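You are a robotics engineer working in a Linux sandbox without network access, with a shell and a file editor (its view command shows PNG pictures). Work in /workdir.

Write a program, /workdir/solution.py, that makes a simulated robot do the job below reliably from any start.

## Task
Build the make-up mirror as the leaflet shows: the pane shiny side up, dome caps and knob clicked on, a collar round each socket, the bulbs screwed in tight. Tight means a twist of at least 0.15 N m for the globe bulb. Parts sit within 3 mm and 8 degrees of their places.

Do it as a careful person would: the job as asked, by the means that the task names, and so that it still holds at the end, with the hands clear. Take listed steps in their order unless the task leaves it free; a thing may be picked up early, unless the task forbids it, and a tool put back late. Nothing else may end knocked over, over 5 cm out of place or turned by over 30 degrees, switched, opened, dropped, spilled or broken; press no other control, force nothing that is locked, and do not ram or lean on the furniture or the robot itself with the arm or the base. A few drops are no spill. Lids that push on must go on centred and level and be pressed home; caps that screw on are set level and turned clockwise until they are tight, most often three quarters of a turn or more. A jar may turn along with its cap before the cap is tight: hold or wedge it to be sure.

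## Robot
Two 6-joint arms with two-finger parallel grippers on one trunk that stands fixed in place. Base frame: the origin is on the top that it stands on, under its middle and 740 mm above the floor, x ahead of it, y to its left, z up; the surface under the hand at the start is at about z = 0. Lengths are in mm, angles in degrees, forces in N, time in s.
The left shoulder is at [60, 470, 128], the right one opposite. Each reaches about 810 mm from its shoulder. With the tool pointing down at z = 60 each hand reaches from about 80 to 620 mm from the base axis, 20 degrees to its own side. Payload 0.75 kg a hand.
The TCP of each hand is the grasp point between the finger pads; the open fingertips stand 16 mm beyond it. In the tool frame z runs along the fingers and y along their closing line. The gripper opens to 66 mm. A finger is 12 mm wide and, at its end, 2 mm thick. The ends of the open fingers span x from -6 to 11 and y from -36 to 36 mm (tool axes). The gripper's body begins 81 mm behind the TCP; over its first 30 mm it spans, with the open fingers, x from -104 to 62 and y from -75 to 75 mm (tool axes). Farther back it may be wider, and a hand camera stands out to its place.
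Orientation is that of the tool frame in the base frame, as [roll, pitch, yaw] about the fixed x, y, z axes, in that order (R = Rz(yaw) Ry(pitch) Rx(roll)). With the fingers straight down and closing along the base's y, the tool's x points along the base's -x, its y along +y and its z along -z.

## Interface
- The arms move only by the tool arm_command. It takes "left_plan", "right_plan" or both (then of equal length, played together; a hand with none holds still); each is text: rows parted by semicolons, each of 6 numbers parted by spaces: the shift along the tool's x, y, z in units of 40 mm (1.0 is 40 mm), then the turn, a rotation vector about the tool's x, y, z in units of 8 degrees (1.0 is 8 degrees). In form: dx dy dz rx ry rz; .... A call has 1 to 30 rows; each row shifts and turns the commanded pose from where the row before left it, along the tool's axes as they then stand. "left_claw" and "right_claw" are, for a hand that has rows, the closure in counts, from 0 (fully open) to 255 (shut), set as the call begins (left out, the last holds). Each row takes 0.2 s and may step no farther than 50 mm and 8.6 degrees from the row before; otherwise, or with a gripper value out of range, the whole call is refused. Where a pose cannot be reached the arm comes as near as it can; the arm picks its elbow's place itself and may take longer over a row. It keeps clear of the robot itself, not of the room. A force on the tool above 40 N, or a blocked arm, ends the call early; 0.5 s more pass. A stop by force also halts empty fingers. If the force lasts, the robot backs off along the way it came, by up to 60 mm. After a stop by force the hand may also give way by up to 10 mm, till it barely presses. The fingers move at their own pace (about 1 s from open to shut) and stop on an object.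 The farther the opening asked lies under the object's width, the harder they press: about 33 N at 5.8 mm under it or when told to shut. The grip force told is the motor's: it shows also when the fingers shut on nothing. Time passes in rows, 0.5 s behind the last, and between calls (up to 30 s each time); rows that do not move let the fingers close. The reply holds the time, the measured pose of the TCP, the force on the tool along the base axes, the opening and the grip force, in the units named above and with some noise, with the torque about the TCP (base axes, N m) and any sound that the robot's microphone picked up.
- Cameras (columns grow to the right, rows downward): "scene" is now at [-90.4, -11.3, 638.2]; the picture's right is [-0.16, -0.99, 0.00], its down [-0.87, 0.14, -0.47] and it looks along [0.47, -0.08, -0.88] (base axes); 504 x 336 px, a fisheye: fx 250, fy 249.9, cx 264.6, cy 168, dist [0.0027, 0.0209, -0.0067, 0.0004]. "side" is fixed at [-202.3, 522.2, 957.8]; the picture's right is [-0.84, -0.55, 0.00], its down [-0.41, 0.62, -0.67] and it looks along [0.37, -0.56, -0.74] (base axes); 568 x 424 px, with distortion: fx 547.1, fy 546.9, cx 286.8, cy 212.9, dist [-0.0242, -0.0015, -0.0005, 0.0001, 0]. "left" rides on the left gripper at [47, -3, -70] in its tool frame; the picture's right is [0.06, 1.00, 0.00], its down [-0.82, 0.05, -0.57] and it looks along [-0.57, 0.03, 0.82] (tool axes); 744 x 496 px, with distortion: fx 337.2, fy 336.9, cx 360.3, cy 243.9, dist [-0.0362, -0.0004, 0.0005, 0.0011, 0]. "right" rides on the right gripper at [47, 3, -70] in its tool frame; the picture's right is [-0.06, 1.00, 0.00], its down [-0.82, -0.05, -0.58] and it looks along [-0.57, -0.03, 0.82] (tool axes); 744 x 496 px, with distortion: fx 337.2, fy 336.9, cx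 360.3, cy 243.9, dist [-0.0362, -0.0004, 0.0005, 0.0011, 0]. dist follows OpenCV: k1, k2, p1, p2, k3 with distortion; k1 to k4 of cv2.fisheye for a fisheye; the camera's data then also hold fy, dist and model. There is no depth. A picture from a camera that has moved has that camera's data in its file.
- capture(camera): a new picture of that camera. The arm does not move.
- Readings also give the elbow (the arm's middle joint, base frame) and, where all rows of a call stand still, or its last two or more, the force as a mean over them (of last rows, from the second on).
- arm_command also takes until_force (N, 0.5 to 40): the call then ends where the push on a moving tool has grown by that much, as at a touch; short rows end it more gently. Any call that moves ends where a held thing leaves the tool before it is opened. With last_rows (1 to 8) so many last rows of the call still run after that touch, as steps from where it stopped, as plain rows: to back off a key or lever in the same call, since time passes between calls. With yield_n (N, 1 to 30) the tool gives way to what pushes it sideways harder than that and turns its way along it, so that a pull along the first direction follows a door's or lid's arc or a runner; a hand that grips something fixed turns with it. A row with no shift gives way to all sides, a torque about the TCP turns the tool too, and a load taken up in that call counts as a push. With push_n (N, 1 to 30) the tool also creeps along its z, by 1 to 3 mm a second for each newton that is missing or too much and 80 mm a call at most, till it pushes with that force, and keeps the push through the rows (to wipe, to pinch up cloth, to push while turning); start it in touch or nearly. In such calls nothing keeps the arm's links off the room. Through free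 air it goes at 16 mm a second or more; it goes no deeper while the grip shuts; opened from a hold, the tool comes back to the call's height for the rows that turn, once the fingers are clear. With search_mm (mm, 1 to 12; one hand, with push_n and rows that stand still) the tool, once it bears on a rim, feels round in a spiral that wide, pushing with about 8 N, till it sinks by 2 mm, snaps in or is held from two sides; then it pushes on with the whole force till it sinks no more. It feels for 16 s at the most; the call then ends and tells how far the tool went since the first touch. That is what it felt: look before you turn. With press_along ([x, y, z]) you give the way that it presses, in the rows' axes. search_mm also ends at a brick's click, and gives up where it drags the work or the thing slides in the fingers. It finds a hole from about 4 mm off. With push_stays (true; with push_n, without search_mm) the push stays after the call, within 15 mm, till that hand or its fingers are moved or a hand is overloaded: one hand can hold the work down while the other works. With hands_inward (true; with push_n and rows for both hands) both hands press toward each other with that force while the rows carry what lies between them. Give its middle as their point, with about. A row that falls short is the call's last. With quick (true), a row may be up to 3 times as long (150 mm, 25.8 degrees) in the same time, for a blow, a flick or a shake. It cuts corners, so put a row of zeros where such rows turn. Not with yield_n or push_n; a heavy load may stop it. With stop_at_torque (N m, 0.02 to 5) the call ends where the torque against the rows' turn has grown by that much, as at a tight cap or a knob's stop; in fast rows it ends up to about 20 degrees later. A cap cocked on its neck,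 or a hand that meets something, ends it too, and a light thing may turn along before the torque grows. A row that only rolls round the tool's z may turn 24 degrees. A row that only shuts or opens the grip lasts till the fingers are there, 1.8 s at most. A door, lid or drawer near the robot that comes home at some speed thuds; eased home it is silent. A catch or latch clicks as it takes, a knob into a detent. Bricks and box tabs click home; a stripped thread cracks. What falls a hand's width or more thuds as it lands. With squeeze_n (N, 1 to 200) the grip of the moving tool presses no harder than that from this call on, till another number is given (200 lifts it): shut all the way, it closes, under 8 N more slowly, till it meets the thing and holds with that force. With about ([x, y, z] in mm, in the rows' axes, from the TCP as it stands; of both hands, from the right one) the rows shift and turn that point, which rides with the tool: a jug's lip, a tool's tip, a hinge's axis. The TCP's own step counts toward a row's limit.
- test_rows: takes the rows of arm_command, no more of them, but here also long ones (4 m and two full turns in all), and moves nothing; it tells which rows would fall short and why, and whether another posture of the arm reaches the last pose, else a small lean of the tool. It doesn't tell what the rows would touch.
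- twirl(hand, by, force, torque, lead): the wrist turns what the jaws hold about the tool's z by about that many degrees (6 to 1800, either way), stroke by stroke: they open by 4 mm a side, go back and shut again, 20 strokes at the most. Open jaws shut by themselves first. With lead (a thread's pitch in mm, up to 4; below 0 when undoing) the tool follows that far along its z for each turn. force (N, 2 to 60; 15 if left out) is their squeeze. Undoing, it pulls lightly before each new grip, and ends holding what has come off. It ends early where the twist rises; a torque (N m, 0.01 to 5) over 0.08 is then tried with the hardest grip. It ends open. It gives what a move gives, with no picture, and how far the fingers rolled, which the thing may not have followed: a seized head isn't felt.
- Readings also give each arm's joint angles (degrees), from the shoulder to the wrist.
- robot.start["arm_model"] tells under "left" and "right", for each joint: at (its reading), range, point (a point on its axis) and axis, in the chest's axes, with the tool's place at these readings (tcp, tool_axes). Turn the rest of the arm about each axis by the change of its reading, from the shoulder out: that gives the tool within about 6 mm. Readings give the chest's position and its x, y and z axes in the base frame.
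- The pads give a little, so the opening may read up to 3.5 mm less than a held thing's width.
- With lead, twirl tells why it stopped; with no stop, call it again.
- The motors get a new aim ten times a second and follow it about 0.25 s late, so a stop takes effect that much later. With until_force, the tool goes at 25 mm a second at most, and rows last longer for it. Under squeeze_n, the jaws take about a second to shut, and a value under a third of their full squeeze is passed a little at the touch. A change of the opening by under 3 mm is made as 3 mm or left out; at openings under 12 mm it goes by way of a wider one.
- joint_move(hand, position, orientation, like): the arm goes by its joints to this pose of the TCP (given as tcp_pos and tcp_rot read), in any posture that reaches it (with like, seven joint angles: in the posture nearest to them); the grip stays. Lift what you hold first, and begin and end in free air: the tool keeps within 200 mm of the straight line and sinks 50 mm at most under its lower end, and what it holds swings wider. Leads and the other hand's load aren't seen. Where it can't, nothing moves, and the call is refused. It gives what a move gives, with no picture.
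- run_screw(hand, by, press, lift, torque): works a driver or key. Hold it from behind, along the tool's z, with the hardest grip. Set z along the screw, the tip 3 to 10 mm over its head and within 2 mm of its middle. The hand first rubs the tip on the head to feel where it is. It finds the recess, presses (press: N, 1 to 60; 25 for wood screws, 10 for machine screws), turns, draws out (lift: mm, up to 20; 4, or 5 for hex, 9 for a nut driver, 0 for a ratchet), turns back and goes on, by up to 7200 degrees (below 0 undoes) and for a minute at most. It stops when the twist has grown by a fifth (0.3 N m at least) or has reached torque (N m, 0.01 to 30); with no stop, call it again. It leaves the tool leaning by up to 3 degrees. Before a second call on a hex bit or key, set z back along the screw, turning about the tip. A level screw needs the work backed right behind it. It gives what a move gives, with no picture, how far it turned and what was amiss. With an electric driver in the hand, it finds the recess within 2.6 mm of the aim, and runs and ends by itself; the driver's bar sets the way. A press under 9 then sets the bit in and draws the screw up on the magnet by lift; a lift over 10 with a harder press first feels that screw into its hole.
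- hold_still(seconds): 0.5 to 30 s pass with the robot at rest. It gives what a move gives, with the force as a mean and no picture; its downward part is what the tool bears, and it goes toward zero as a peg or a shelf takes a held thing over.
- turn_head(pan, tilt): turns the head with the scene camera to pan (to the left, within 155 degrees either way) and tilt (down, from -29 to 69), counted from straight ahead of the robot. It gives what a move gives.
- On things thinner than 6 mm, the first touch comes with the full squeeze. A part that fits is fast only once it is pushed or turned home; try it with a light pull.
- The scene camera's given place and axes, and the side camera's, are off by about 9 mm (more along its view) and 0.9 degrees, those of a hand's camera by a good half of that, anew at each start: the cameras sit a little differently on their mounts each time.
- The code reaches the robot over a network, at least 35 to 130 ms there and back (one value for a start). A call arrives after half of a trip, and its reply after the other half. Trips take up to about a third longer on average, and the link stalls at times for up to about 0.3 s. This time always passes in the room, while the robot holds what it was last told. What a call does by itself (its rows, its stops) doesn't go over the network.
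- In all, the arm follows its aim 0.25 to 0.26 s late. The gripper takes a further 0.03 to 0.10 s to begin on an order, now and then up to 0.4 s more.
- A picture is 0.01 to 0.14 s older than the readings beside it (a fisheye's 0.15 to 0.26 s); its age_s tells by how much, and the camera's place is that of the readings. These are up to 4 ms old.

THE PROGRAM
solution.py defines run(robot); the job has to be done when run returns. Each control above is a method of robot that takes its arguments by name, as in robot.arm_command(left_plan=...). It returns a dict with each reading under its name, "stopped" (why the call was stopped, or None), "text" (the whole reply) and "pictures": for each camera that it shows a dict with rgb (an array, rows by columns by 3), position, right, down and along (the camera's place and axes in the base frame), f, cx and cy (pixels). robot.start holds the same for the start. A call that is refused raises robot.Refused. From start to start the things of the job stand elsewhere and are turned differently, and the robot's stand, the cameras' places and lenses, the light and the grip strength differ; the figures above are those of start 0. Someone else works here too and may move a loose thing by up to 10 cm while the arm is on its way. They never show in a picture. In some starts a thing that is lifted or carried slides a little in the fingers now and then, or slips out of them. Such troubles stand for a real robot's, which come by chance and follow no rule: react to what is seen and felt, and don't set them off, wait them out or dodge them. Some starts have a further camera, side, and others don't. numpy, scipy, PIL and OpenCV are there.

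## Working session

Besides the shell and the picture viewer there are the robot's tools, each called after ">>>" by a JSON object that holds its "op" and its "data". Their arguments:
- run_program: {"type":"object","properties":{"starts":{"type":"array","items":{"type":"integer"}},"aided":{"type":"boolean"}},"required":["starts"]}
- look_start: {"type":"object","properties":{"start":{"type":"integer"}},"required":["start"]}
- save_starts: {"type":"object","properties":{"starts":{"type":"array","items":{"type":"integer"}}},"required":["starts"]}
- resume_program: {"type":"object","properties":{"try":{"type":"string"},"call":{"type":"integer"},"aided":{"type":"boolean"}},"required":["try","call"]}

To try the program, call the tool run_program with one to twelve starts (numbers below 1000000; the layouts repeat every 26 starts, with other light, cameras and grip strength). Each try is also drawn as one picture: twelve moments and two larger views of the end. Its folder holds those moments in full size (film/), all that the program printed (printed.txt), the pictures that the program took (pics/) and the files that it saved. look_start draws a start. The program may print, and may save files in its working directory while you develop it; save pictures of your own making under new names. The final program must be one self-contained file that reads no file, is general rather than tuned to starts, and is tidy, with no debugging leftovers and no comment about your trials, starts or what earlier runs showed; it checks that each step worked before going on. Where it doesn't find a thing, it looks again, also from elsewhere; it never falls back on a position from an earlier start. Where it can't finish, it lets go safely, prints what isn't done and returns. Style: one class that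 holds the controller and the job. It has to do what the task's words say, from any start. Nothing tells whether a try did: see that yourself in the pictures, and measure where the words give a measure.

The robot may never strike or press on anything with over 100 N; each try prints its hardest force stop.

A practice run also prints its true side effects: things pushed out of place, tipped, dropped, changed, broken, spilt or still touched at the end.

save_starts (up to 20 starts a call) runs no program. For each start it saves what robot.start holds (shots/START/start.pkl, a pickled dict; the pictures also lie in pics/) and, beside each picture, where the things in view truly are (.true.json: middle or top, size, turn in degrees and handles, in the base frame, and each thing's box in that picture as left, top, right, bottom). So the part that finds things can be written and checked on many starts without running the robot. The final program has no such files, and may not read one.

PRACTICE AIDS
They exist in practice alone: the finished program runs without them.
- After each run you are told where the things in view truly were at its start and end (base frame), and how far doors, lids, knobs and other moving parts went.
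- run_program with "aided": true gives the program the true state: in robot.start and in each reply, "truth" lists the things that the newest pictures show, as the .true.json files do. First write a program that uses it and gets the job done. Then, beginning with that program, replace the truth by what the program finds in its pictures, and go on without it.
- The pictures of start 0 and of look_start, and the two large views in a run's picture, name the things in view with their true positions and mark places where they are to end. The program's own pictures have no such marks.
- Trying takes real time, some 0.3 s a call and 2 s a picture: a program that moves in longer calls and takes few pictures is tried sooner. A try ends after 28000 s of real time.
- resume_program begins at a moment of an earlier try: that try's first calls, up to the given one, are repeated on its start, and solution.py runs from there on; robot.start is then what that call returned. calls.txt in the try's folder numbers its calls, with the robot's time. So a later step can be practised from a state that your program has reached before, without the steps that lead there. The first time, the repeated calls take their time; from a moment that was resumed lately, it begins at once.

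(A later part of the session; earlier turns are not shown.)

```bash
cd /workdir; cat src/d_seeing.py
```

```text
    # ---- Looking ----

    def capture(self, camera):
        picture = self.robot.capture(camera=camera)["pictures"][camera]
        if camera not in self.casts:
            self.casts[camera] = colour_cast(picture)
        return make_view(picture, self.casts[camera], camera_pose(picture))

    def look(self, arm, margin=2):
        """A view from a hand's camera at its true pose, with the fingers marked as hiding what lies behind."""
        view = self.capture(arm.name)
        view.tool = self.tool(arm)
        view.pose = view.tool @ arm.mount
        for piece in finger_pieces(arm.width):
            paint(view, view.hidden, carry(view.tool, piece), margin)
        return view

    @staticmethod
    def hiding(view, bodies, margin=2):
        """The same view, with these bodies hiding what lies behind them too."""
        masked = Record(**vars(view))
        masked.hidden = view.hidden.copy()
        for points in bodies:
            paint(view, masked.hidden, points, margin)
        return masked

    def view_options(self, arm, point, distances, downward):
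        """Free joint angles at which the camera sees a point, clear of the fingers, about this steeply."""
        aim, tilts = spin(0, 20) @ (0, 0, 1), 75 - np.array(downward)
        options = [tool_poses(point, carry(arm.mount, aim * distance), range(0, 360, 15), tilts)[0]
                   for distance in distances]
        q = self.joints(arm, np.concatenate(options))
        q = q[~np.isnan(q).any(1)]
        blocks = self.obstacles() + self.arm_blocks(self.other(arm))
        return q[self.gaps(arm, q, blocks, OPEN_WIDTH, arm.held).min(1) > 30] if len(q) else q

    def look_at(self, arm, point, distance, downward=(90, 80, 70, 60, 50, 40), turn=None):
        """Look at a point as steeply as the arm can, with the wrist about as it is or turned to `turn`."""
        near = arm.q if turn is None else np.r_[arm.q[:5], turn]
        for angle in downward:
            q = self.view_options(arm, point, [distance], [angle])
            if len(q):
                cost = self.effort(near, q) + self.unease(self.tool(arm, q))
                self.travel(arm, q[cost.argmin()], OPEN_WIDTH if arm.held is None else None)
                return self.look(arm)
        raise RuntimeError("the %s camera cannot be brought to look at %s" % (arm.name, np.round(point)))

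    def find_frame(self, view):
        """Search a scene view for the frame; the standoffs, or its last pose, tell which way round it lies."""
        found, score = search_from_above(view, view.masks["pink"], BOARD_TOP, BOARD_HALF, range(-90, 90, 3))
        if score < 0.35:
            return None
        ways = [found, found @ pose(spin(2, 180))]
        if self.frame is not None:
            return max(ways, key=lambda M: M[:3, 0] @ self.frame[:3, 0])
        ways = [fit(view, partial(frame_traces, bare=False), M, (10, 10, 0, 0, 0, 3), (4, 3, 2)).pose for M in ways]
        dots = np.vstack([ring(4, np.r_[stud, 42], 6) for stud in STUDS])
        return min(ways, key=lambda M: sample(view.masks["pink"], project(view, dots, M)[None]).mean())

    def find_large_things(self):
        """Find the frame, the leaflet, the rack and the pane with the scene camera."""
        for pan, tilt in (0, 58), (-25, 55), (25, 55), (0, 45), (0, 68):
            self.read(self.robot.turn_head(pan=pan, tilt=tilt))
            view = self.capture("scene")
            frame = self.find_frame(view)
            if frame is not None:
                break
        else:
            raise RuntimeError("the frame is not to be seen")
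        self.frame = frame
        view = self.hiding(view, map(block_points, self.frame_blocks()[:1] + self.base_blocks()), 1)
        other, wood = 1 - 2 * view.masks["green"], view.masks["wood"] - view.masks["green"]
        spread, reaches = (15, 15, 0, 0, 0, 4), (6, 4, 3, 2, 2)
        self.leaflet = fit(view, leaflet_traces, self.find_leaflet(view, other), spread, reaches).pose
        view = self.hiding(view, [carry(self.leaflet, leaflet_face([-1, 1], [0, LEAFLET_TOP]))], 1)
        rack, score = search_from_above(view, wood, RACK_TOP, RACK_HALF, range(-90, 90, 5))
        self.rack = fit(view, rack_traces, rack, spread, reaches).pose if score > 0.7 else None
        view = self.hiding(view, map(block_points, self.rack_blocks()), 1)
        pane, score = search_from_above(view, other, REST_TOP + PANE_THICKNESS, PANE_HALF, range(-90, 90, 4))
        self.pane = self.rest = lifted(pane, REST_TOP) if score > 0.8 else None

    @staticmethod
    def find_leaflet(view, other):
        """The pose of the leaflet's foot: a leaning sheet with the table beside it and in front of it."""
        other = cv2.GaussianBlur(other * (view.hidden == 0), (0, 0), 1)
        heights, foot = [15, 40, 65, 90], np.linspace(-0.9, 0.9, 8)
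        inside = np.vstack([leaflet_face([-0.95, 0.95], heights), leaflet_face(foot, [15])])
        outside = np.vstack([leaflet_face([-1.05, 1.05], heights), leaflet_face(foot, [-4])])
        x, y, yaw = all_of(range(400, 680, 7), range(-400, 400, 7), range(-8, 9, 4))
        poses = pose(spin(2, yaw), np.c_[x, y, 0 * x])
        score = (sample(other, project(view, inside, poses)) - sample(other, project(view, outside, poses))).mean(1)
        return poses[score.argmax()]

    def fit_frame(self, view, start, spread, reaches, bodies=()):
        """Fit the frame to a hand camera's view, leaving out what the pane, the bulbs and these bodies hide."""
        bodies = list(bodies) + [block_points(obstacle) for obstacle in self.pane_blocks()]
        bodies += self.fitted_bodies(view, [BULB])
        return fit(self.hiding(view, bodies), partial(frame_traces, bare=not self.pane_fitted), start, spread, reaches)

    def sight_frame(self, view):
        """Fit the frame to a view in which it may lie far from where it is expected."""
        moved = search_from_above(view, view.masks["pink"] - view.masks["green"], BOARD_TOP, BOARD_HALF,
                                  bearing(self.frame[:3, 0]) + np.arange(-45, 46, 5))[0]
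        starts = search_frame(view, self.frame, (15,) * 3 + (4,) * 3), search_frame(view, moved, (12,) * 3 + (2.5,) * 3)
        return best_fit([self.fit_frame(view, start, (30, 30, 30, 6, 6, 6), (12, 8, 5, 3, 2, 2)) for start in starts])

    def measure_frame(self, view, bodies=()):
        """The frame's pose as this view has it, if it shows enough of it. The pose that is kept follows."""
        seen = self.fit_frame(view, self.frame, (1.5, 1.5, 0.6, 0.15, 0.15, 0.4), (12, 7, 4, 2, 2), bodies)
        if seen.count > 14 and seen.share > 0.5 and (seen.count > 120 or norm((seen.pose - self.frame)[:2, 3]) < 6):
            self.place_frame(seen.pose)
            return seen.pose
        if seen.visible > 45:
            self.frame_in_doubt = True
            raise RuntimeError("the frame is not where it was")
        return self.frame

    def find_frame_again(self, arm):
        self.park(self.other(arm))
        seen = self.sight_frame(self.look_at(arm, self.on_frame((0, 0), BOARD_TOP), 380))
        if seen.count < 80 or seen.share < 0.55:
            raise RuntimeError("the frame is not to be seen")
        self.place_frame(seen.pose)
        self.frame_in_doubt = False

    def place_frame(self, M):
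        self.frame = flat(M)
        if self.pane_fitted:
            self.pane = self.frame @ shift(*PANE_SEAT, STANDOFF_TOP)

    @staticmethod
    def bodies(view, kind, M):
        return [carry(M, piece) for piece in part_pieces(view, M, kind)]

    def fitted_bodies(self, view, kinds):
        parts = [part for part in self.fitted for kind in kinds if part.kind is kind]
        return [body for part in parts for body in self.bodies(view, part.kind, self.seat_pose(part))]

    # ---- Calibration ----

    def calibrate(self, arm):
        """Fit the arm's shoulder, joint zeros and camera mount to pictures of the frame and of its own fingertips."""
        middle = self.on_frame((0, 0), BOARD_TOP)
        options = self.view_options(arm, middle, (290, 350, 410), range(50, 100, 8))
        options = options[self.tool(arm, options)[:, 2, 3] > 170]
        chosen = [options[self.effort(arm.q, options).argmin()]]
        while len(chosen) < 12:
            apart = norm((options[:, None] - np.array(chosen)) * (3, 2.5, 2, 1, 1.2, 0.5), axis=2)
            chosen.append(options[apart.min(1).argmax()])
        first = sorted(chosen[:6], key=lambda q: q[5] * np.sign(np.mean(np.array(chosen[:6])[:, 5]) - arm.q[5]))
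        shots, brightest = [], 0
        for q in first + chosen[6:]:
            try:
                self.travel(arm, q, OPEN_WIDTH)
            except RuntimeError as trouble:
                print(trouble)
            view = self.look(arm, margin=30)
            brightest = np.maximum(brightest, view.image.mean(2))
            seen = self.sight_frame(view)
            if seen.count > 150 and seen.share > 0.75:
                shots.append((arm.q, self.frame @ inv(seen.pose) @ view.pose))
                corners = finger_corners(brightest) if len(shots) >= 6 else None
                if self.adjust(arm, shots, view, corners) and corners is not None:
                    arm.calibrated = True
                    return
        raise RuntimeError("the %s arm could not be calibrated" % arm.name)

    def adjust(self, arm, shots, view, corners):
        """Set the arm's model from (joint readings, true camera pose) pairs; true if it explains them."""
        q, cameras = (np.array(column) for column in zip(*shots))
        spread = np.array([12, 12, 3, 1, 1, 1.5] + [3] * 5 + [3, 3, 5, 0.5, 0.5, 0.5])

        def misfit(x):
            x = x * spread
            arm.base, arm.offset = arm.shoulder @ twist(x[:6]), np.r_[0, x[6:11]]
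            arm.mount = arm.read_mount @ twist(x[11:])
            off = untwist(inv(self.tool(arm, q)) @ cameras @ inv(arm.mount)) * (2.5, 2.5, 2.5, 14, 14, 14)
            tips = [] if corners is None else 3 * (pixels(view, carry(inv(arm.mount), FINGER_CORNERS)) - corners)
            return np.r_[off.ravel(), np.ravel(tips)]

        x = solve(misfit, np.zeros(len(spread)), 3)
        x = solve(misfit, x, 4, scale=np.where(np.arange(len(misfit(x))) < 6 * len(q), 3, np.inf))
        off = abs(misfit(x))
        explained = off[:6 * len(q)].reshape(-1, 6).max(1) < 5
        return explained.sum() >= max(6, len(q) - 2) and off[6 * len(q):].max(initial=0) < 6 and abs(x[:2]).max() < 4

    # ---- Finding the loose parts ----

    def observe(self, view, anywhere=False):
        """Bring what is known of the loose things up to date with a hand camera's view.

        Parts are looked for on the table and in the rack; with `anywhere`, missing ones also on the frame and the pane.
        """
        self.rack = self.follow(view, rack_traces, self.rack)
        self.leaflet = self.follow(view, leaflet_traces, self.leaflet)
        if self.pane_fitted:
            self.rest = self.follow(view, rest_traces, self.rest)
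        known = [carry(self.leaflet, leaflet_face([-1, 1], [0, 80, 160, LEAFLET_TOP]))]
        known += self.fitted_bodies(view, KINDS)
        known += map(block_points, self.base_blocks() + self.mast_blocks())
        everywhere = self.hiding(view, known)
        off_pane = self.hiding(everywhere, map(block_points, self.pane_blocks()))
        found = self.spot_bulbs(off_pane)
        bulbs = [body for bulb in found for body in self.bodies(view, BULB, bulb.pose)]
        table = self.hiding(off_pane, [*bulbs, *map(block_points, self.frame_blocks() + self.rack_blocks())])
        found += self.spot_small_parts(table, (CAP, KNOB, COLLAR))
        for part in list(self.loose):
            middle = project(view, ring(part.kind.radius * 0.75, self.middle(part), 12))
            exposed = in_view(off_pane if part.kind is BULB else table, middle).all()
            near = self.range_of(view, part.pose) < 450
            if exposed and near and sample(view.masks[part.kind.colour], middle[None]).mean() < 0.1:
                self.forget(part)
        for new in found:
            self.remember(view, new)
        if anywhere:
            border = self.hiding(everywhere, bulbs + [block_points(edge) for edge in self.frame_blocks()[1:5]], 0)
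            for kind in self.missing():
                found = self.spot_bulbs(everywhere, True) if kind is BULB else self.spot_small_parts(border, [kind])
                for new in sorted(found, key=lambda seen: -seen.whole):
                    if self.lacks(kind):
                        self.remember(view, new)

    def remember(self, view, new):
        """Keep the sighting of a part, unless a much better one of that place is known.

        A part that sits in its seat may be fast there, so it does not count as loose.
        """
        kind, middle = new.kind, self.middle(new)
        same = [part for part in self.loose if norm(self.middle(part) - middle) < kind.radius + 12]
        for old in same:
            if old.kind is kind is not BULB and old.pose[:3, 2] @ new.pose[:3, 2] < -0.7:
                as_before = pose(at=middle - self.middle(old)) @ old.pose
                again = self.fit_part(view, kind, as_before, (3, 3, 1, 0, 0, 5), pose(at=middle))
                new = again if again.share > new.share - 0.08 else new
        new = self.righted(view, new, (3, 3, 1, 0, 0, 5), pose(at=middle))
        x, y, height = carry(inv(self.frame), new.pose[:3, 3])
        for seat in self.open_seats(kind) if lean_of(new.pose) < 15 and height < kind.engaged + 3 else []:
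            if norm(kind.seats[seat] - (x, y)) < kind.radius / 2:
                self.note_fitted(kind, seat, height)
                return
        new.doubt = self.range_of(view, new.pose) / new.whole ** 2
        if all(new.doubt < max(part.doubt, 400) for part in same):
            self.loose = [part for part in self.loose if all(part is not old for old in same)] + [new]

    def righted(self, view, seen, spread, pivot):
        """A cap or the knob has much the same outline end for end: take the way round that the dark bore tells."""
        kind, facing = seen.kind, unit(view.pose[:3, 3] - self.middle(seen)) @ seen.pose[:3, 2]
        if kind is COLLAR or kind is BULB or abs(facing) < 0.55 or self.range_of(view, seen.pose) > 300:
            return seen
        turned = self.fit_part(view, kind, seen.pose @ pose(spin(1, 180), (0, 0, kind.height)), spread, pivot)
        bore_first, top_first = (turned, seen) if facing > 0 else (seen, turned)
        middles = np.array([[(x, y, 0)] for x in range(-3, 4) for y in range(-3, 4)])
        inside, around = (project(view, middles + ring(radius, (0, 0, 0), 12), bore_first.pose) for radius in (2, 5.5))
        shade = (sample(view.masks["bright"], inside) / sample(view.masks["bright"], around)).max(1).min()
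        chosen = bore_first if shade < 0.87 else top_first
        return chosen if chosen.share > 0.55 and in_view(view, inside.reshape(-1, 2)).all() else seen

    def forget(self, part):
        self.loose = [other for other in self.loose if other is not part]

    @staticmethod
    def follow(view, traces_of, M):
        """A better pose of the rack, the rest or the leaflet, if the view shows it well."""
        if M is None or carry(inv(view.pose), M[:3, 3])[2] < 80:
            return M
        seen = fit(view, traces_of, M, (5, 5, 0, 0, 0, 1), (14, 9, 5, 3, 2))
        return seen.pose if seen.share > 0.8 and seen.count > (20 if norm((seen.pose - M)[:3, 3]) < 5 else 35) else M

    @staticmethod
    def middle(part):
        return centre(part.kind, part.pose)

    @staticmethod
    def range_of(view, M):
        return norm(M[:3, 3] - view.pose[:3, 3])

    def resting_points(self, view, pixel, height):
        """The points that a pixel may show, if they are this high over the table or over something on it."""
        ray, points = sight(view, pixel), []
        for level in (0, RACK_TOP, BOARD_TOP, SOCKET_TOP, STANDOFF_TOP + PANE_THICKNESS) if ray[2] < -0.45 else []:
            point = view.pose[:3, 3] + ray * (level + height - view.pose[2, 3]) / ray[2]
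            if -90 < point[0] < 780 and abs(point[1]) < 820 and level in self.ground(point):
                points.append(point)
        return points

    def spot_small_parts(self, view, kinds):
        found = []
        for kind in kinds:
            mask = ((view.masks[kind.colour] > 0.5) & (view.hidden == 0)).astype(np.uint8)
            mask = cv2.morphologyEx(mask, cv2.MORPH_OPEN, np.ones((3, 3), np.uint8))
            for outline in cv2.findContours(mask, cv2.RETR_EXTERNAL, cv2.CHAIN_APPROX_SIMPLE)[0]:
                blob, tries = cv2.moments(cv2.convexHull(outline)), []
                if blob["m00"] < 50:
                    continue
                pixel = blob["m10"] / blob["m00"], blob["m01"] / blob["m00"]
                for point in self.resting_points(view, pixel, kind.height / 2):
                    M = pose(at=point - (0, 0, kind.height / 2))
                    hull = cv2.convexHull(project(view, part_pieces(view, M, kind)[0], M).astype(np.float32))
                    if 0.45 < blob["m00"] / cv2.contourArea(hull) < (1.5 if point[2] < STANDOFF_TOP else 2.2):
                        tries.append(self.fit_resting(view, kind, point))
                seen = best_fit(tries)
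                if seen.share > 0.7 and seen.whole > 0.5:
                    found.append(seen)
        return found

    def fit_part(self, view, kind, start, spread, pivot=None):
        reach = np.clip(1400 / self.range_of(view, start), 3, 12)
        seen = fit(view, partial(part_traces, kind=kind), start, spread, (reach, reach * 0.6, 3, 2), pivot)
        seen.kind = kind
        return seen

    def fit_resting(self, view, kind, middle):
        """Fit a small part whose middle would be here if it stood upright; it may have fallen on its side or top."""
        centring = shift(0, 0, -kind.height / 2)
        upright = self.fit_part(view, kind, pose(at=middle) @ centring, (6, 6, 1, 0, 0, 0))
        if upright.share > (0.72 if kind is COLLAR else 0.88):
            return upright
        raised = middle + (0, 0, kind.radius - kind.height / 2)
        ways = [pose(spin(2, yaw) @ spin(1, 90), raised) @ centring for yaw in range(0, 360, 20)]
        tries = [self.fit_part(view, kind, start, (6, 6, 1, 0, 0, 10), pose(at=raised)) for start in ways]
        if kind is CAP:
            tries.append(self.fit_part(view, kind, pose(spin(1, 180), middle) @ centring, (6, 6, 1, 0, 0, 0)))
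        tipped = best_fit(tries)
        return tipped if tipped.share > max(upright.share + 0.15, 0.8) else upright

    def spot_bulbs(self, view, anywhere=False):
        white = ((view.masks["white"] > 0.5) & (view.hidden == 0)).astype(np.uint8)
        depth = cv2.distanceTransform(np.pad(white, 1), cv2.DIST_L2, 5)[1:-1, 1:-1]
        peaks = (depth > 7) & (depth >= cv2.dilate(depth, np.ones((15, 15), np.uint8)))
        found = []
        for row, column in sorted(zip(*np.nonzero(peaks)), key=lambda peak: -depth[peak])[:40]:
            points = self.resting_points(view, (column, row), BULB.radius)
            points += [point for point in self.resting_points(view, (column, row), 45) if point[2] > 45]
            globes = []
            for point in points:
                size = BULB.radius * view.focal[0] / carry(inv(view.pose), point)[2]
                new = all(norm(point - bulb.pose[:3, 3]) > 35 for bulb in found)
                if new and 0.7 < depth[row, column] / size < 1.25 and (anywhere or max(self.ground(point)) < BOARD_TOP):
                    reaches = size / 3 + 2, size / 6 + 2, 3, 2
                    globes.append(fit(view, body_traces, pose(at=point), (10, 10, 10, 0, 0, 0), reaches))
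            globe = best_fit(globes)
            if globe.share > 0.45 and globe.whole > 0.28:
                seen = self.fit_bulb(view, globe.pose[:3, 3])
                clear = seen.share > (0.6 if globe.whole > 0.4 and globe.share > 0.5 else 0.78) and seen.whole > 0.45
                if clear and all(norm((seen.pose - bulb.pose)[:3, 3]) > 35 for bulb in found):
                    found.append(seen)
        return found

    def fit_bulb(self, view, middle):
        """Fit a bulb about a globe: it lies, leans on something, or stands in the rack or a socket."""
        background = view.masks["green"] + view.masks["pink"]
        bulb = np.maximum(2 * view.masks["white"] - 1, -background - 0.2) * (view.hidden == 0)
        ray, ground, tries = unit(middle - view.pose[:3, 3]), self.ground(middle), []
        rests = [(level + BULB.radius, lean) for level in {0, ground[0]} for lean in (LYING_LEAN, 100)]
        standing = {RACK_TOP: RACK_TOP + 42, SOCKET_TOP: BULB.seated + THREAD_LENGTH}
        rests += [(standing[level], 0) for level in ground if level in standing]
        for height, lean in rests:
            point = middle + ray * (height - middle[2]) / ray[2]
            if norm(point - middle) < 0.1 * norm(middle - view.pose[:3, 3]) + 5:
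                ways = [pose(spin(2, yaw) @ spin(1, lean), point) for yaw in range(0, 360 if lean else 1, 15)]
                start = max(ways, key=lambda M: overlap(view, M, BULB, bulb))
                ways = [pose(spin(2, yaw) @ start[:3, :3], point) for yaw in (0, -5, 5)]
                start = max(ways, key=lambda M: overlap(view, M, BULB, bulb))
                tries.append(self.fit_part(view, BULB, start, (4, 4, 2, 12, 4, 0), start))
                tries[-1].count *= 0.9 if lean > 90 else 1
        return best_fit(tries)

    def lying_about(self, kind):
        return [part for part in self.loose if part.kind is kind]

    def lacks(self, kind):
        """Whether fewer parts of a kind are known than the mirror needs."""
        known = self.loose + self.fitted + [arm.held for arm in self.arms if arm.held]
        return sum(part.kind is kind for part in known) < len(kind.seats)

    def missing(self):
        return [kind for kind in KINDS if self.lacks(kind)]

    def survey(self, arm, anywhere=False, turn=None):
        """Look over this arm's half of the table, until all parts are known."""
        for x, y in (620, 330), (450, 450), (270, 520), (230, 250), (60, 200), (150, -40), (520, 60), (80, 640):
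            if self.missing():
                self.glance(arm, np.array([x, y * arm.side, 0]), 400 if turn is None else 330, anywhere, turn)

    def look_closer(self, parts):
        for part in parts:
            self.glance(self.nearest_arm(part.pose[:3, 3]), self.middle(part), 220)

    def glance(self, arm, point, distance, anywhere=False, turn=None):
        try:
            self.park(self.other(arm))
            self.observe(self.look_at(arm, point, distance, turn=turn), anywhere)
        except RuntimeError as trouble:
            print(trouble)
```

```bash
cd /workdir; sed -n 1,270p src/e_parts.py
```

```text
    # ---- Choosing grasps ----

    def best(self, arm, tools, blocks, width, back=(0, 0, 0), up=0, near=None):
        """Costs of tool poses that are reached from a pose `back` along the tool and `up`."""
        q, before = self.joints(arm, tools), self.joints(arm, lifted(tools @ shift(*back), up))
        leeway = self.leeway(arm, q)
        q[~(np.minimum(leeway, self.leeway(arm, before)) > 1).all(1) | (abs(q - before).max(1) > 50)] = np.nan
        cost = self.crowding(arm, q, blocks, width)
        before[~np.isfinite(cost)] = np.nan
        cost += self.crowding(arm, before, blocks, width) / 2 + self.unease(tools)
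        strain = np.maximum(8 - leeway, 0) @ (1, 1, 1, 1, 2, 1) / 4 + abs(q[:, 3]) / 60
        strain += np.maximum(55 - q[:, 2], 0) / 9 + np.maximum(41 - q[:, 2], 0) / 2
        effort = self.effort(arm.q if near is None else near, q)
        return np.nan_to_num(cost + strain, nan=np.inf, posinf=np.inf) + effort / 4

    @staticmethod
    def grasp_poses(part, width, cramped):
        """Tool poses that hold a part between the fingertips, and the tilt of each; more where it is cramped."""
        kind, upright, facing = part.kind, part.pose[2, 2], bearing(part.pose[:3, 2])
        headings, tilts = facing + np.arange(0, 360, 5 if cramped else 10), np.arange(-56, 57, 8)
        if kind is BULB:
            slopes = (0, -12, 12, -22, 22, -30, 30) if cramped else (0,)
            tools, tilts = tool_poses(part.pose[:3, 3], (3.8, 0, 7), headings, tilts, slopes)
            tools[:, 2, 3] += np.clip(6 - fingers_lowest(tools, width), 0, 3)
            return tools, tilts
        if abs(upright) < 0.85:
            middle = carry(part.pose, (0, 0, 9.5))
            skews, slopes = ((0, -12, 12, -24, 24), (0, -12, 12, -22, 22)) if cramped else ((0, -15, 15), (0,))
            headings = facing + np.add.outer((0, 90, 180, 270), skews).ravel()
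            tools, tilts = tool_poses(middle, (3.8, 0, 11.7), headings, tilts, slopes)
            tools[:, 2, 3] += np.maximum(middle[2] - kind.radius + 1.5 - fingers_lowest(tools, width), 0)
            return tools, tilts
        foot = carry(part.pose, (0, 0, kind.height * (upright < 0)))
        tools, tilts = tool_poses(foot, (3.8, 0, 11.7), headings, tilts, (0, -10, 10) if cramped else (0,))
        tools[:, 2, 3] += foot[2] + (3 if kind is COLLAR or cramped else 4.5) - fingers_lowest(tools, width)
        return tools, tilts

    def grasps(self, arm, part, to_fit, cramped=False):
        """The best grasp at each tilt, as records of cost, tool pose, opening and the part's pose in the tool."""
        kind = part.kind
        width = min(2 * kind.radius + (20 if not cramped else 9 if abs(part.pose[2, 2]) > 0.85 else 11), OPEN_WIDTH)
        tools, tilts = self.grasp_poses(part, width, cramped)
        base = -(inv(tools) @ part.pose)[:, :3, 2]
        blocks, extra, askew = self.obstacles(skip=part), abs(tilts) / (12 if kind is COLLAR else 25), abs(base[:, 1])
        if kind is BULB:
            blocks += part_blocks(BULB, part.pose)[1:]
            slant = np.degrees(np.arctan2(base[:, 0], base[:, 2]))
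            extra += np.maximum(6 - fingers_lowest(tools, width), 0)
            extra[askew > (0.55 if cramped else 0.35)] = np.inf
            if to_fit or lean_of(part.pose) < 30:
                extra = abs(slant - 38) / 8 + np.maximum(slant - 46, 0) / 2 + 8 * askew
                extra[(slant < 26) | (slant > 60) | (askew > 0.35)] = np.inf
        else:
            extra += np.where(askew < 0.7, 4 * askew, 2 + 4 * np.sqrt(1 - np.minimum(askew, 1) ** 2))
            extra[to_fit & ((base[:, 2] < 0.45) | (askew > 0.7))] = np.inf
        cost = np.full(len(tools), np.inf)
        tried = np.isfinite(extra)
        if tried.any():
            cost[tried] = extra[tried] + self.best(arm, tools[tried], blocks, width, (0, 0, -HOVER))
            cost[np.isnan(self.joints(arm, lifted(tools, 25))).any(1)] = np.inf
        picks = [np.where(tilts == tilt, cost, np.inf).argmin() for tilt in set(tilts[np.isfinite(cost)])]
        return by_cost(Record(arm=arm, part=part, cost=cost[i], tool=tools[i], width=width,
                              grip=squared(kind, inv(tools[i]) @ part.pose)) for i in picks)

    def open_seats(self, kind):
        return [seat for seat in range(len(kind.seats))
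                if not any(part.kind is kind and part.seat == seat for part in self.fitted)]

    def insertion(self, arm, part, grip, near=None):
        """The best open seat and the tool pose with the part in it; None if the arm reaches none with this grip."""
        if grip[2, 2] > -0.45:
            return None
        kind, blocks, places = part.kind, self.obstacles(skip=part), []
        edge_on = 0 if kind is BULB else 40 * max(-grip[0, 2] - 0.55, 0)  # a low camera measures part and seat badly
        strays = self.loose_blocks(skip=part)
        for seat in self.open_seats(kind):
            point = self.on_frame(kind.seats[seat], kind.seated + THREAD_LENGTH * (kind is BULB))
            if not strays or distance_to(strays, point[None])[0] > kind.radius + 1:
                tools = placements(grip, point, 0)
                cost = self.best(arm, tools, blocks, 2 * kind.radius + 10, up=kind.entry - kind.seated + 20, near=near)
                places.append(Record(cost=cost.min() + edge_on, tool=tools[cost.argmin()], seat=seat))
        return cheapest(places)

    def direct_plan(self, arm, part, limit=np.inf):
        """The best grasp from which the same arm can fit the part; None if there is none under the limit."""
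        best = None
        for grasp in self.grasps(arm, part, True)[:8]:
            if grasp.cost < limit:
                place = self.insertion(arm, part, grasp.grip, self.joints(arm, grasp.tool))
                if place and grasp.cost + place.cost < limit:
                    limit = grasp.cost + place.cost
                    best = Record(cost=limit, grasp=grasp, lay=None)
        return best

    @staticmethod
    def resting_leans(kind, grip):
        """How a part can be laid down from a grip, best first: bulbs lying, others upright, sideways or overturned."""
        if kind is BULB:
            return [LYING_LEAN]
        return [0, 90] if grip[2, 2] < -0.62 else [90, 180]

    def resting_places(self, arm, part, lean):
        """Free places on the table where this arm may lay a part, for itself or the other arm to fit it from there."""
        kind, blocks, places = part.kind, self.obstacles(skip=part), []
        spots = np.array([(x, y, 8) for x in range(90, 600, 20) for y in range(-600, 601, 20)], float)
        room = distance_to(blocks, spots) - kind.radius
        depth, tilts = (7, (32, 44, 56)) if kind is BULB else (19.5, (0, 20, 40))
        usual = tool_poses(np.zeros(3), (3.8, 0, depth), [0], tilts)[0]
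        takers = [taker for taker in self.arms if any(self.insertion(taker, part, inv(tool)) for tool in usual)]
        for taker in takers or [arm]:
            reach = np.array([norm(spots[:, :2] - each.base[:2, 3], axis=1) for each in (arm, taker)])
            awkward = np.maximum(reach - 480, 0).sum(0) / 80 + np.maximum(300 - reach, 0).sum(0) / 40
            awkward += 30 / np.maximum(room, 1) + norm(spots - self.frame[:3, 3], axis=1) / 1000
            awkward[room < 16] = np.inf
            for _ in range(7):
                if np.isfinite(awkward.min()):
                    spot = spots[awkward.argmin()]
                    awkward[norm(spots - spot, axis=1) < 55] = np.inf
                    outward = bearing(spot - taker.base[:3, 3])
                    height = {0: 0, 180: kind.height}.get(lean, kind.radius)
                    for turn in range(90, 271, 20) if lean % 180 else (0,):
                        M = pose(spin(2, outward + turn) @ spin(1, lean), (spot[0], spot[1], height))
                        if kind is not BULB or distance_to(blocks, carry(M, [(0, 0, -32), (0, 0, -55)])).min() > 24:
                            places.append(Record(arm=taker, kind=kind, pose=M, onward=None))
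        return places

    def onward_cost(self, place):
        """What it takes to fit a part from a resting place, at once or after laying it down once more."""
        plan = self.direct_plan(place.arm, place)
        if plan:
            return plan.cost
        return DEAD_END - 2 * min(len(self.grasps(place.arm, place, False)), 10)

    def laying(self, arm, part, grip, places, near=None, steeper=0):
        """The best tool pose in which to lay a held part down at one of these places; its cost includes the fitting.

        steeper: by so much a bulb stands up on its base when it is let go.
        """
        blocks, lays = self.obstacles(skip=part), []
        for place in places:
            lean = lean_of(place.pose) - steeper
            tools = placements(grip, place.pose[:3, 3], lean)
            if 1 < lean < 179:
                turn = bearing(place.pose[:3, 2]) - bearing(tools[0, :3, :3] @ grip[:3, 2])
                tools = placements(grip, place.pose[:3, 3], lean, [turn])
            width = 2 * part.kind.radius + 10
            drop = max(1.5 - fingers_lowest(tools[0], width), 0.8 * BULB_LENGTH * np.radians(steeper))
            cost = self.best(arm, lifted(tools, drop), blocks, width, up=40, near=near) + drop ** 2 / 8
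            lays.append(Record(cost=cost.min(), tool=lifted(tools[cost.argmin()], drop), place=place))
        lays = by_cost(lays)
        known, self.loose = self.loose, [other for other in self.loose if other is not part]
        for lay in lays:
            if lay.place.onward is None:
                lay.place.onward = self.onward_cost(lay.place)
            lay.cost += lay.place.onward
        self.loose = known
        return cheapest(lays)

    def relay_plan(self, parts, cramped):
        """The best way to move a part to where an arm can take it and fit it."""
        plans, places = [], {}
        for part in parts:
            for arm in self.arms:
                for grasp in self.grasps(arm, part, False, cramped)[:6 if part.pose[2, 2] > 0.85 else 15]:
                    for lean in self.resting_leans(part.kind, grasp.grip)[:1 + cramped]:
                        if grasp.cost + RELAY_COST < min((plan.cost for plan in plans), default=np.inf):
                            key = arm.name, lean
                            places[key] = places.get(key) or self.resting_places(arm, part, lean)
                            lay = self.laying(arm, part, grasp.grip, places[key], self.joints(arm, grasp.tool))
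                            if lay:
                                plans.append(Record(cost=grasp.cost + lay.cost + RELAY_COST, grasp=grasp, lay=lay))
        return cheapest(plans)

    def plan(self, kind):
        """Which part of a kind to take next and how, and where to lay it down if it has to change hands or grips.

        Parts on or beside the frame come first, since what is fitted later would be in the way of taking them.
        None if no part can be taken where it lies.
        """
        parts = self.lying_about(kind)
        if not parts:
            raise RuntimeError("a %s is not to be found" % kind.name)
        away = distance_to([block(self.frame, FRAME_HALF, 200)], np.array([part.pose[:3, 3] for part in parts]))
        for reach in 0, 90 if kind is BULB else 0, np.inf:
            group, best = [part for part, distance in zip(parts, away) if distance < reach], None
            for part, arm in itertools.product(group, self.arms):
                best = self.direct_plan(arm, part, best.cost if best else np.inf) or best
            if best is None or best.cost > RELAY_COST + 6:
                best = cheapest([plan for plan in (best, self.relay_plan(group, False)) if plan])
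            best = best or self.relay_plan(group, True)
            if best and (best.cost < 16 or reach == np.inf):
                return best
        return None

    def hooks(self, arm, part):
        """Tool poses with one tip of the open fingers in an upright collar."""
        blocks, hooks = self.obstacles(skip=part), []
        mouth = carry(part.pose, (0, 0, COLLAR.height - HOOK_DEPTH))
        for side, short, (x, tilts) in itertools.product((-1, 1), (0, 5), ((8.8, range(65)), (-1, range(-52, 0, 2)))):
            tip = np.array([x, side * (OPEN_WIDTH / 2 + 7), 15.5 + short])
            tools, tilts = tool_poses(mouth, tip, range(0, 360, 2), tilts)
            cost = self.best(arm, tools, blocks, OPEN_WIDTH, up=30) + abs(tilts) / 12 + short
            hooks += [Record(arm=arm, tip=tip, tool=tools[i], width=OPEN_WIDTH, slack=8, cost=cost[i])
                      for i in np.argsort(cost)[:3] if cost[i] < np.inf]
        return hooks

    def shoves(self, arm, part, direction):
        """Tool poses with the fingertips low behind a part, best side by side and a little apart."""
        kind, middle, tip, shoves = part.kind, self.middle(part), np.array([3.8, 0, 13.5]), []
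        for width, slack in itertools.product((kind.radius, 0), (7, 14, 45)):
            behind = middle - (kind.radius + 5 + slack) * direction
            tools, tilts = tool_poses(behind, tip, bearing(direction) + np.arange(0, 360, 30), range(-56, 57, 8))
            tools[:, 2, 3] += middle[2] - kind.radius * 0.7 - fingers_lowest(tools, width)
            cost = self.best(arm, tools, self.obstacles(), width, up=40) + abs(tilts) / 25 + slack / 20
            cost += 4 * abs(tools[:, :3, 1] @ direction) if width else 3
            cost[tools[:, :3, 2] @ direction < -0.4] = np.inf
            shoves += [Record(arm=arm, tip=tip, tool=tools[i], width=width, slack=slack, cost=cost[i])
                       for i in np.argsort(cost)[:5] if cost[i] < np.inf]
        return shoves

    def drag_plans(self, part, length):
        """Ways to pull or push a part this far, to where it can be taken."""
        kind, blocks, plans = part.kind, self.obstacles(skip=part), []
        hookable = kind is COLLAR and lean_of(part.pose) < 15
        hooks = [hook for arm in self.arms if hookable for hook in self.hooks(arm, part)]
        for direction in ring(1, (0, 0, 0), 12) @ self.frame[:3, :3].T:
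            way = np.outer(np.linspace(0.2, 1, 5), direction)
            moved = Record(kind=kind, pose=pose(at=length * direction) @ part.pose)
            free = distance_to(blocks, self.middle(part) + length * way).min() > 0.6 * kind.radius
            grasp = cheapest(grasp for arm in self.arms if free for grasp in self.grasps(arm, moved, False, True))
            if grasp is None:
                continue
            for start in hooks + [shove for arm in self.arms for shove in self.shoves(arm, part, direction)]:
                plan = Record(**vars(start), part=part, moved=moved, way=(length + start.slack) * direction)
                tools = pose(at=(length + start.slack) * way) @ start.tool
                plan.cost += self.best(start.arm, tools, blocks, start.width, up=30).max() + grasp.cost
                plan.cost += 6 * max(direction @ -start.tool[:3, 2], 0)  # a tip that is drawn backward may ride up
                plans.append(plan)
        return plans

    # ---- Handling the small parts ----

    def track(self, view, kind, starts, spread, pivot=None):
        """The best fit of a part from several starts, trying no more once one fits well."""
        tries = []
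        for start in starts:
            tries.append(self.fit_part(view, kind, start, spread, pivot))
            if tries[-1].share > 0.8:
                break
        return best_fit(tries)

    def find_again(self, view, part):
        """The record of a loose part, renewed from a close view."""
        kind, part.doubt = part.kind, np.inf
        self.observe(view)
        for new in self.loose:
            if new.kind is kind and new.doubt < 500 and norm((new.pose - part.pose)[:3, 3]) < 25:
                return new
        if any(other is part for other in self.loose):
            if kind is BULB:
                seen = self.fit_bulb(view, part.pose[:3, 3])
            else:
                starts = [pose(at=step * view.pose[:3, 1]) @ part.pose for step in (0, 3, -3)]
                seen = self.track(view, kind, starts, (4, 4, 2, 5, 5, 0))
            if seen.share > 0.6 and seen.whole > 0.4:
                part.pose, part.doubt = seen.pose, 500
                return part
        self.forget(part)
        raise RuntimeError("the %s is no longer where it was" % kind.name)
```

```bash
cd /workdir; sed -n 271,520p src/e_parts.py
```

```text
    def close_in(self, plan, start, width):
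        """Look at a plan's part from this pose near it; gives the part and the plan's tool pose as they are then.

        The tool pose is None if the part lies otherwise than the plan had it.
        """
        arm, planned = plan.arm, plan.part.pose
        self.park(self.other(arm))
        self.travel(arm, self.joints(arm, start), width)
        part = self.find_again(self.look(arm), plan.part)
        tool = pose(at=(part.pose - planned)[:3, 3]) @ plan.tool
        crowding = self.crowding(arm, self.joints(arm, tool[None]), self.obstacles(skip=part), width, margin=0)[0]
        return part, tool if crowding < np.inf and part.pose[:3, 2] @ planned[:3, 2] > np.cos(np.radians(9)) else None

    def drag_out(self, parts):
        """Pull or push one of these parts, which no grasp reaches, into the open."""
        for length in 47, 100, 160:
            plan = cheapest(plan for part in parts for plan in self.drag_plans(part, length))
            if plan:
                break
        else:
            raise RuntimeError("no way is found to take a %s and fit it" % parts[0].kind.name)
        arm, part, tool, hooked = plan.arm, plan.part, plan.tool, plan.width == OPEN_WIDTH
        if hooked:
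            part, tool = self.close_in(plan, lifted(tool, 30), plan.width)
        else:
            self.park(self.other(arm))
            self.travel(arm, self.joints(arm, lifted(tool, 40)), plan.width)
        if tool is not None:
            self.settle(arm, lifted(tool, 12), plan.tip, 2, 3)
            self.settle(arm, lifted(tool, 2), plan.tip, 2, 1.5)
            if hooked:
                self.press(arm, 1.5, 6)
            self.glide(arm, pose(at=plan.way) @ self.tool(arm), pace=0.15)
            self.rise(arm, 40)
            part.pose, part.doubt = plan.moved.pose, 1000
            self.glance(arm, self.middle(part), 260)

    def pick(self, grasp):
        """Look at the part from close by, take it and lift it; false if it lies otherwise than the plan had it."""
        arm, kind, width = grasp.arm, grasp.part.kind, grasp.width
        part, tool = self.close_in(grasp, grasp.tool @ shift(0, 0, -HOVER), width)
        if tool is None:
            return False
        point = carry(inv(tool), part.pose[:3, 3])
        try:
            self.settle(arm, tool @ shift(0, 0, -20), point, 2.5, 4)
            self.settle(arm, tool, point, *((1.8, 3) if kind is BULB else (1.3, 1.3)))
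            held = Record(kind=kind, grip=squared(kind, inv(self.tool(arm)) @ part.pose), origin=part.pose, tries=0)
            self.set_fingers(arm, 0, squeeze_n=FULL_SQUEEZE)
            self.forget(part)
            if not self.holds(arm, span(kind, held.grip)):
                raise RuntimeError("the fingers closed to %.0f mm, not on the %s" % (arm.width, kind.name))
        except RuntimeError:
            self.set_fingers(arm, width)
            self.glide(arm, tool @ shift(0, 0, -HOVER))  # going straight up might scoop the part
            raise
        arm.held = held
        self.rise(arm, 55)
        return True

    @staticmethod
    def holds(arm, size=None):
        """Whether the fingers have stopped on a thing of this size, or else on what the hand is taken to hold."""
        size = size or span(arm.held.kind, arm.held.grip)
        return abs(arm.width - size + 1.5) < min(size / 2, 4.5)

    def measure_grip(self, arm, view):
        """Find how the held part lies in the fingers now; gives the pieces of its body."""
        kind = arm.held.kind
        if not self.holds(arm):
            raise RuntimeError("the %s has slipped out" % kind.name)
        start = view.tool @ arm.held.grip
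        pivot = pose(view.tool[:3, :3], centre(kind, start))
        slides = [(0, 0, 0), (0, 0, 4), (4, 0, 0), (-4, 0, 0), (0, 12, 0), (0, -12, 0), (0, 0, -4), (0, 0, 8)]
        slides += [(0, turn, 0) for turn in (25, -25, 40, -40, 60, -60)]
        starts = [pivot @ pose(spin(1, turn), (x, 0, z)) @ inv(pivot) @ start for x, turn, z in slides]
        spread = (3, 0.7, 3, 6, 10, 6) if kind is BULB else (2, 0.5, 2, 1, 4, 0)
        seen = self.righted(view, self.track(view, kind, starts, spread, pivot), spread, pivot)
        if seen.share < 0.5:
            raise RuntimeError("the %s is not seen well in the fingers" % kind.name)
        arm.held.grip = inv(view.tool) @ seen.pose
        return self.bodies(view, kind, seen.pose)

    def aim(self, arm, place):
        """Measure both the frame and the grip over a seat, and give the tool pose with the part at the seat's entry."""
        kind, view = arm.held.kind, self.look(arm)
        frame = self.measure_frame(view, self.measure_grip(arm, view))
        R = turn_onto(place.tool[:3, :3] @ arm.held.grip[:3, 2], frame[:3, 2]) @ place.tool[:3, :3]
        return pose(R, carry(frame, np.r_[kind.seats[place.seat], kind.entry]) - R @ arm.held.grip[:3, 3])

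    def let_go(self, arm):
        self.set_fingers(arm, 2 * arm.held.kind.radius + 12)
        arm.held = None
        self.rise(arm, HOVER)

    def click(self, arm, point):
        """Push down harder and harder until a snap is heard, and let up again.

        Each joint is led by just what it gives, so that the tool neither leans nor pushes sideways.
        """
        leads = forward(arm.q - np.outer(CLICK_FORCES, joint_give(arm.q + arm.offset, point)))[0]
        lowest, step = carry(self.tool(arm), point)[2] - 6, 0
        while not self.snapped and step + 1 < len(leads) and carry(self.tool(arm), point)[2] > lowest:
            if self.command(arm, rows_between(leads[step:step + 2]) + [np.zeros(6)] * 2)["stopped"]:
                return
            step += 1
        self.command(arm, rows_between(leads[step::-1]) + [np.zeros(6)])

    def hover(self, arm, tool):
        """Joint angles with the held part over its seat, drawn back so that it hides little of the seat."""
        kind, grip = arm.held.kind, arm.held.grip
        above = lifted(tool, kind.entry + 20 - (tool @ grip)[2, 3])
        back = -unit(above[:3, 0] * (1, 1, 0)) * kind.radius * (kind is not BULB)
        q = self.joints(arm, pose(at=np.outer((1, 0.5, 0), back)) @ above)
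        free = np.isfinite(self.crowding(arm, q, self.obstacles(), arm.width))
        return q[free.argmax() if free.any() else -1]

    def insert(self, arm, place):
        """Feel the held part into its seat and let go of it; caps and the knob are pressed until they click.

        A part that has turned in the fingers is kept for a new plan.
        """
        kind = arm.held.kind
        bottom, clicks = kind.seated + THREAD_LENGTH * (kind is BULB), kind is CAP or kind is KNOB
        self.travel(arm, self.hover(arm, place.tool))
        entry = self.aim(arm, place)
        turn = norm(untwist(inv(entry) @ self.tool(arm))[3:])
        if turn > 10:
            return
        if turn > 4:
            self.travel(arm, self.hover(arm, entry))
            entry = self.aim(arm, place)

        def offset():
            return (self.load_pose(arm) - entry @ arm.held.grip)[:3, 3]

        def sinks(force, rows, **options):
            self.press(arm, force, rows, **options)
            if bottom + 3 < kind.entry + offset()[2] < kind.entry - 2.5:
                self.press(arm, 4, 12)
            return kind.entry + offset()[2] < kind.engaged

        self.snapped = False
        ahead = -unit(entry[:3, 0] * (1, 1, 0))
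        stretch = 2.5 if kind is BULB else 1  # how far off a bulb's base is from the camera is hard to see
        for step in PECKS @ [stretch * ahead, spin(2, 90) @ ahead]:
            aimed = pose(at=step) @ entry
            self.glide(arm, lifted(aimed, 9))
            self.settle(arm, lifted(aimed, 1.8), arm.held.grip[:3, 3], 0.5, 1)
            self.glide(arm, lifted(aimed, -2), pace=0.05)
            if sinks(3, 8):
                break
        else:
            if kind is not BULB:
                sinks(4, 5, search_mm=4)
        entered = kind.entry + offset()[2] < kind.engaged and norm(offset()[:2]) < (5 if clicks else 9)
        if entered and clicks:
            self.click(arm, arm.held.grip[:3, 3])
        if not self.snapped and (not entered or clicks and norm(offset()[:2]) > 4):
            raise RuntimeError("the %s does not enter its seat" % kind.name)
        part = self.note_fitted(kind, place.seat, bottom)
        part.done = clicks and self.snapped
        self.let_go(arm)
        if kind is not BULB and not part.done:
            self.inspect(arm, self.look(arm), part)

    def inspect(self, arm, view, part):
        """See how a part lies that was left at its seat. It is done, or gets pressed home, or counts as loose again."""
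        kind = part.kind
        frame = self.measure_frame(view, self.bodies(view, kind, self.seat_pose(part)))
        home = frame @ shift(*kind.seats[part.seat], kind.seated)
        traces = partial(body_traces, kind=kind)
        seen = best_fit([fit(view, traces, lifted(home, up), (0.5, 0.5, 2, 1, 1, 0), (6, 4, 3, 2)) for up in (0, 3, 6)])
        off = carry(inv(home), seen.pose[:3, 3]) if seen.share > 0.6 and seen.count > 15 else np.full(3, np.inf)
        part.tries += 1
        if norm(off[:2]) < 2.5 and lean_of(seen.pose) < 6:
            if off[2] < 2.5 and (kind is COLLAR or part.tries > 2):
                part.done = True
                return
            if kind is not COLLAR and off[2] < kind.engaged - kind.seated + 1 and part.tries < 3:
                return self.push_home(arm, part, carry(home, (0, 0, off[2] + kind.height)))
        leans = [pose(spin(2, yaw) @ spin(1, lean)) for lean in (15, 30) for yaw in range(0, 360, 45)]
        starts = [lifted(home, up) @ shift(0, 0, 8) @ M @ shift(0, 0, -8) for M in [np.eye(4)] + leans
                  for up in np.linspace(0, kind.entry - kind.seated, 3)]
        seen = self.track(view, kind, starts, (3, 3, 3, 6, 6, 0))
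        if seen.share > 0.65 and seen.whole > 0.4:
            self.loose.append(Record(kind=kind, pose=seen.pose, doubt=500))
        elif part.tries < 4 and overlap(view, home, kind, (view.masks[kind.colour] - 0.3) * (view.hidden == 0)) >= 0:
            raise RuntimeError("it is not clear whether the %s is home" % kind.name)
        self.unfit(part)
        raise RuntimeError("the %s is not home in its seat" % kind.name)

    def note_fitted(self, kind, seat, height):
        self.fitted.append(Record(kind=kind, seat=seat, height=height, done=False, tries=0))
        return self.fitted[-1]

    def unfit(self, part):
        self.fitted = [other for other in self.fitted if other is not part]

    def push_home(self, arm, part, top):
        """Press on the top of a cap or the knob with the shut fingertips."""
        tip = FINGER_CORNERS.mean(0)
        tools, tilts = tool_poses(top + (0, 0, 3), tip, range(0, 360, 15), range(-24, 37, 6))
        cost = self.best(arm, tools, self.obstacles(skip=part), 0, up=20) + abs(tilts) / 6
        if cost.min() == np.inf:
            raise RuntimeError("the %s cannot be pressed from above" % part.kind.name)
        tool = tools[cost.argmin()]
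        lowest = min(FINGER_CORNERS * (1, 0, 1), key=lambda corner: tool[2, :3] @ corner)
        tool = tool @ pose(at=tip - lowest)
        self.snapped = False
        self.travel(arm, self.joints(arm, lifted(tool, 20)), 0)
        self.settle(arm, tool, lowest, 0.7, 1.5)
        self.press(arm, 3, 4)
        self.click(arm, lowest)
        part.done = self.snapped
        self.rise(arm, 30)

    def laying_held(self, arm, places):
        for steeper in (0, 14, 28) if arm.held.kind is BULB else (0,):
            lay = self.laying(arm, arm.held, arm.held.grip, places, steeper=steeper)
            if lay:
                return lay
        return None

    def lay_down(self, arm, lay):
        """Set the held part down on the table, once the place is seen to be free and the grip to be fit for it."""
        kind, target = arm.held.kind, lay.place.pose
        self.travel(arm, self.joints(arm, lifted(lay.tool, 40)))
        view = self.look(arm)
        self.observe(self.hiding(view, self.measure_grip(arm, view), 6))
        lay = self.laying_held(arm, [lay.place])
        if lay is None or distance_to(self.obstacles(), target[None, :3, 3])[0] < kind.radius + 6:
            raise RuntimeError("the %s cannot be laid down here" % kind.name)
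        self.travel(arm, self.joints(arm, lifted(lay.tool, 25)))
        self.settle(arm, lifted(lay.tool, 7), arm.held.grip[:3, 3], 3, 2)
        self.press(arm, 1.5, 6)
        laid = pose(target[:3, :3], np.r_[self.load_pose(arm)[:2, 3], target[2, 3]])
        self.loose.append(Record(kind=kind, pose=laid, doubt=1000))
        self.let_go(arm)
        self.observe(self.look(arm))
```

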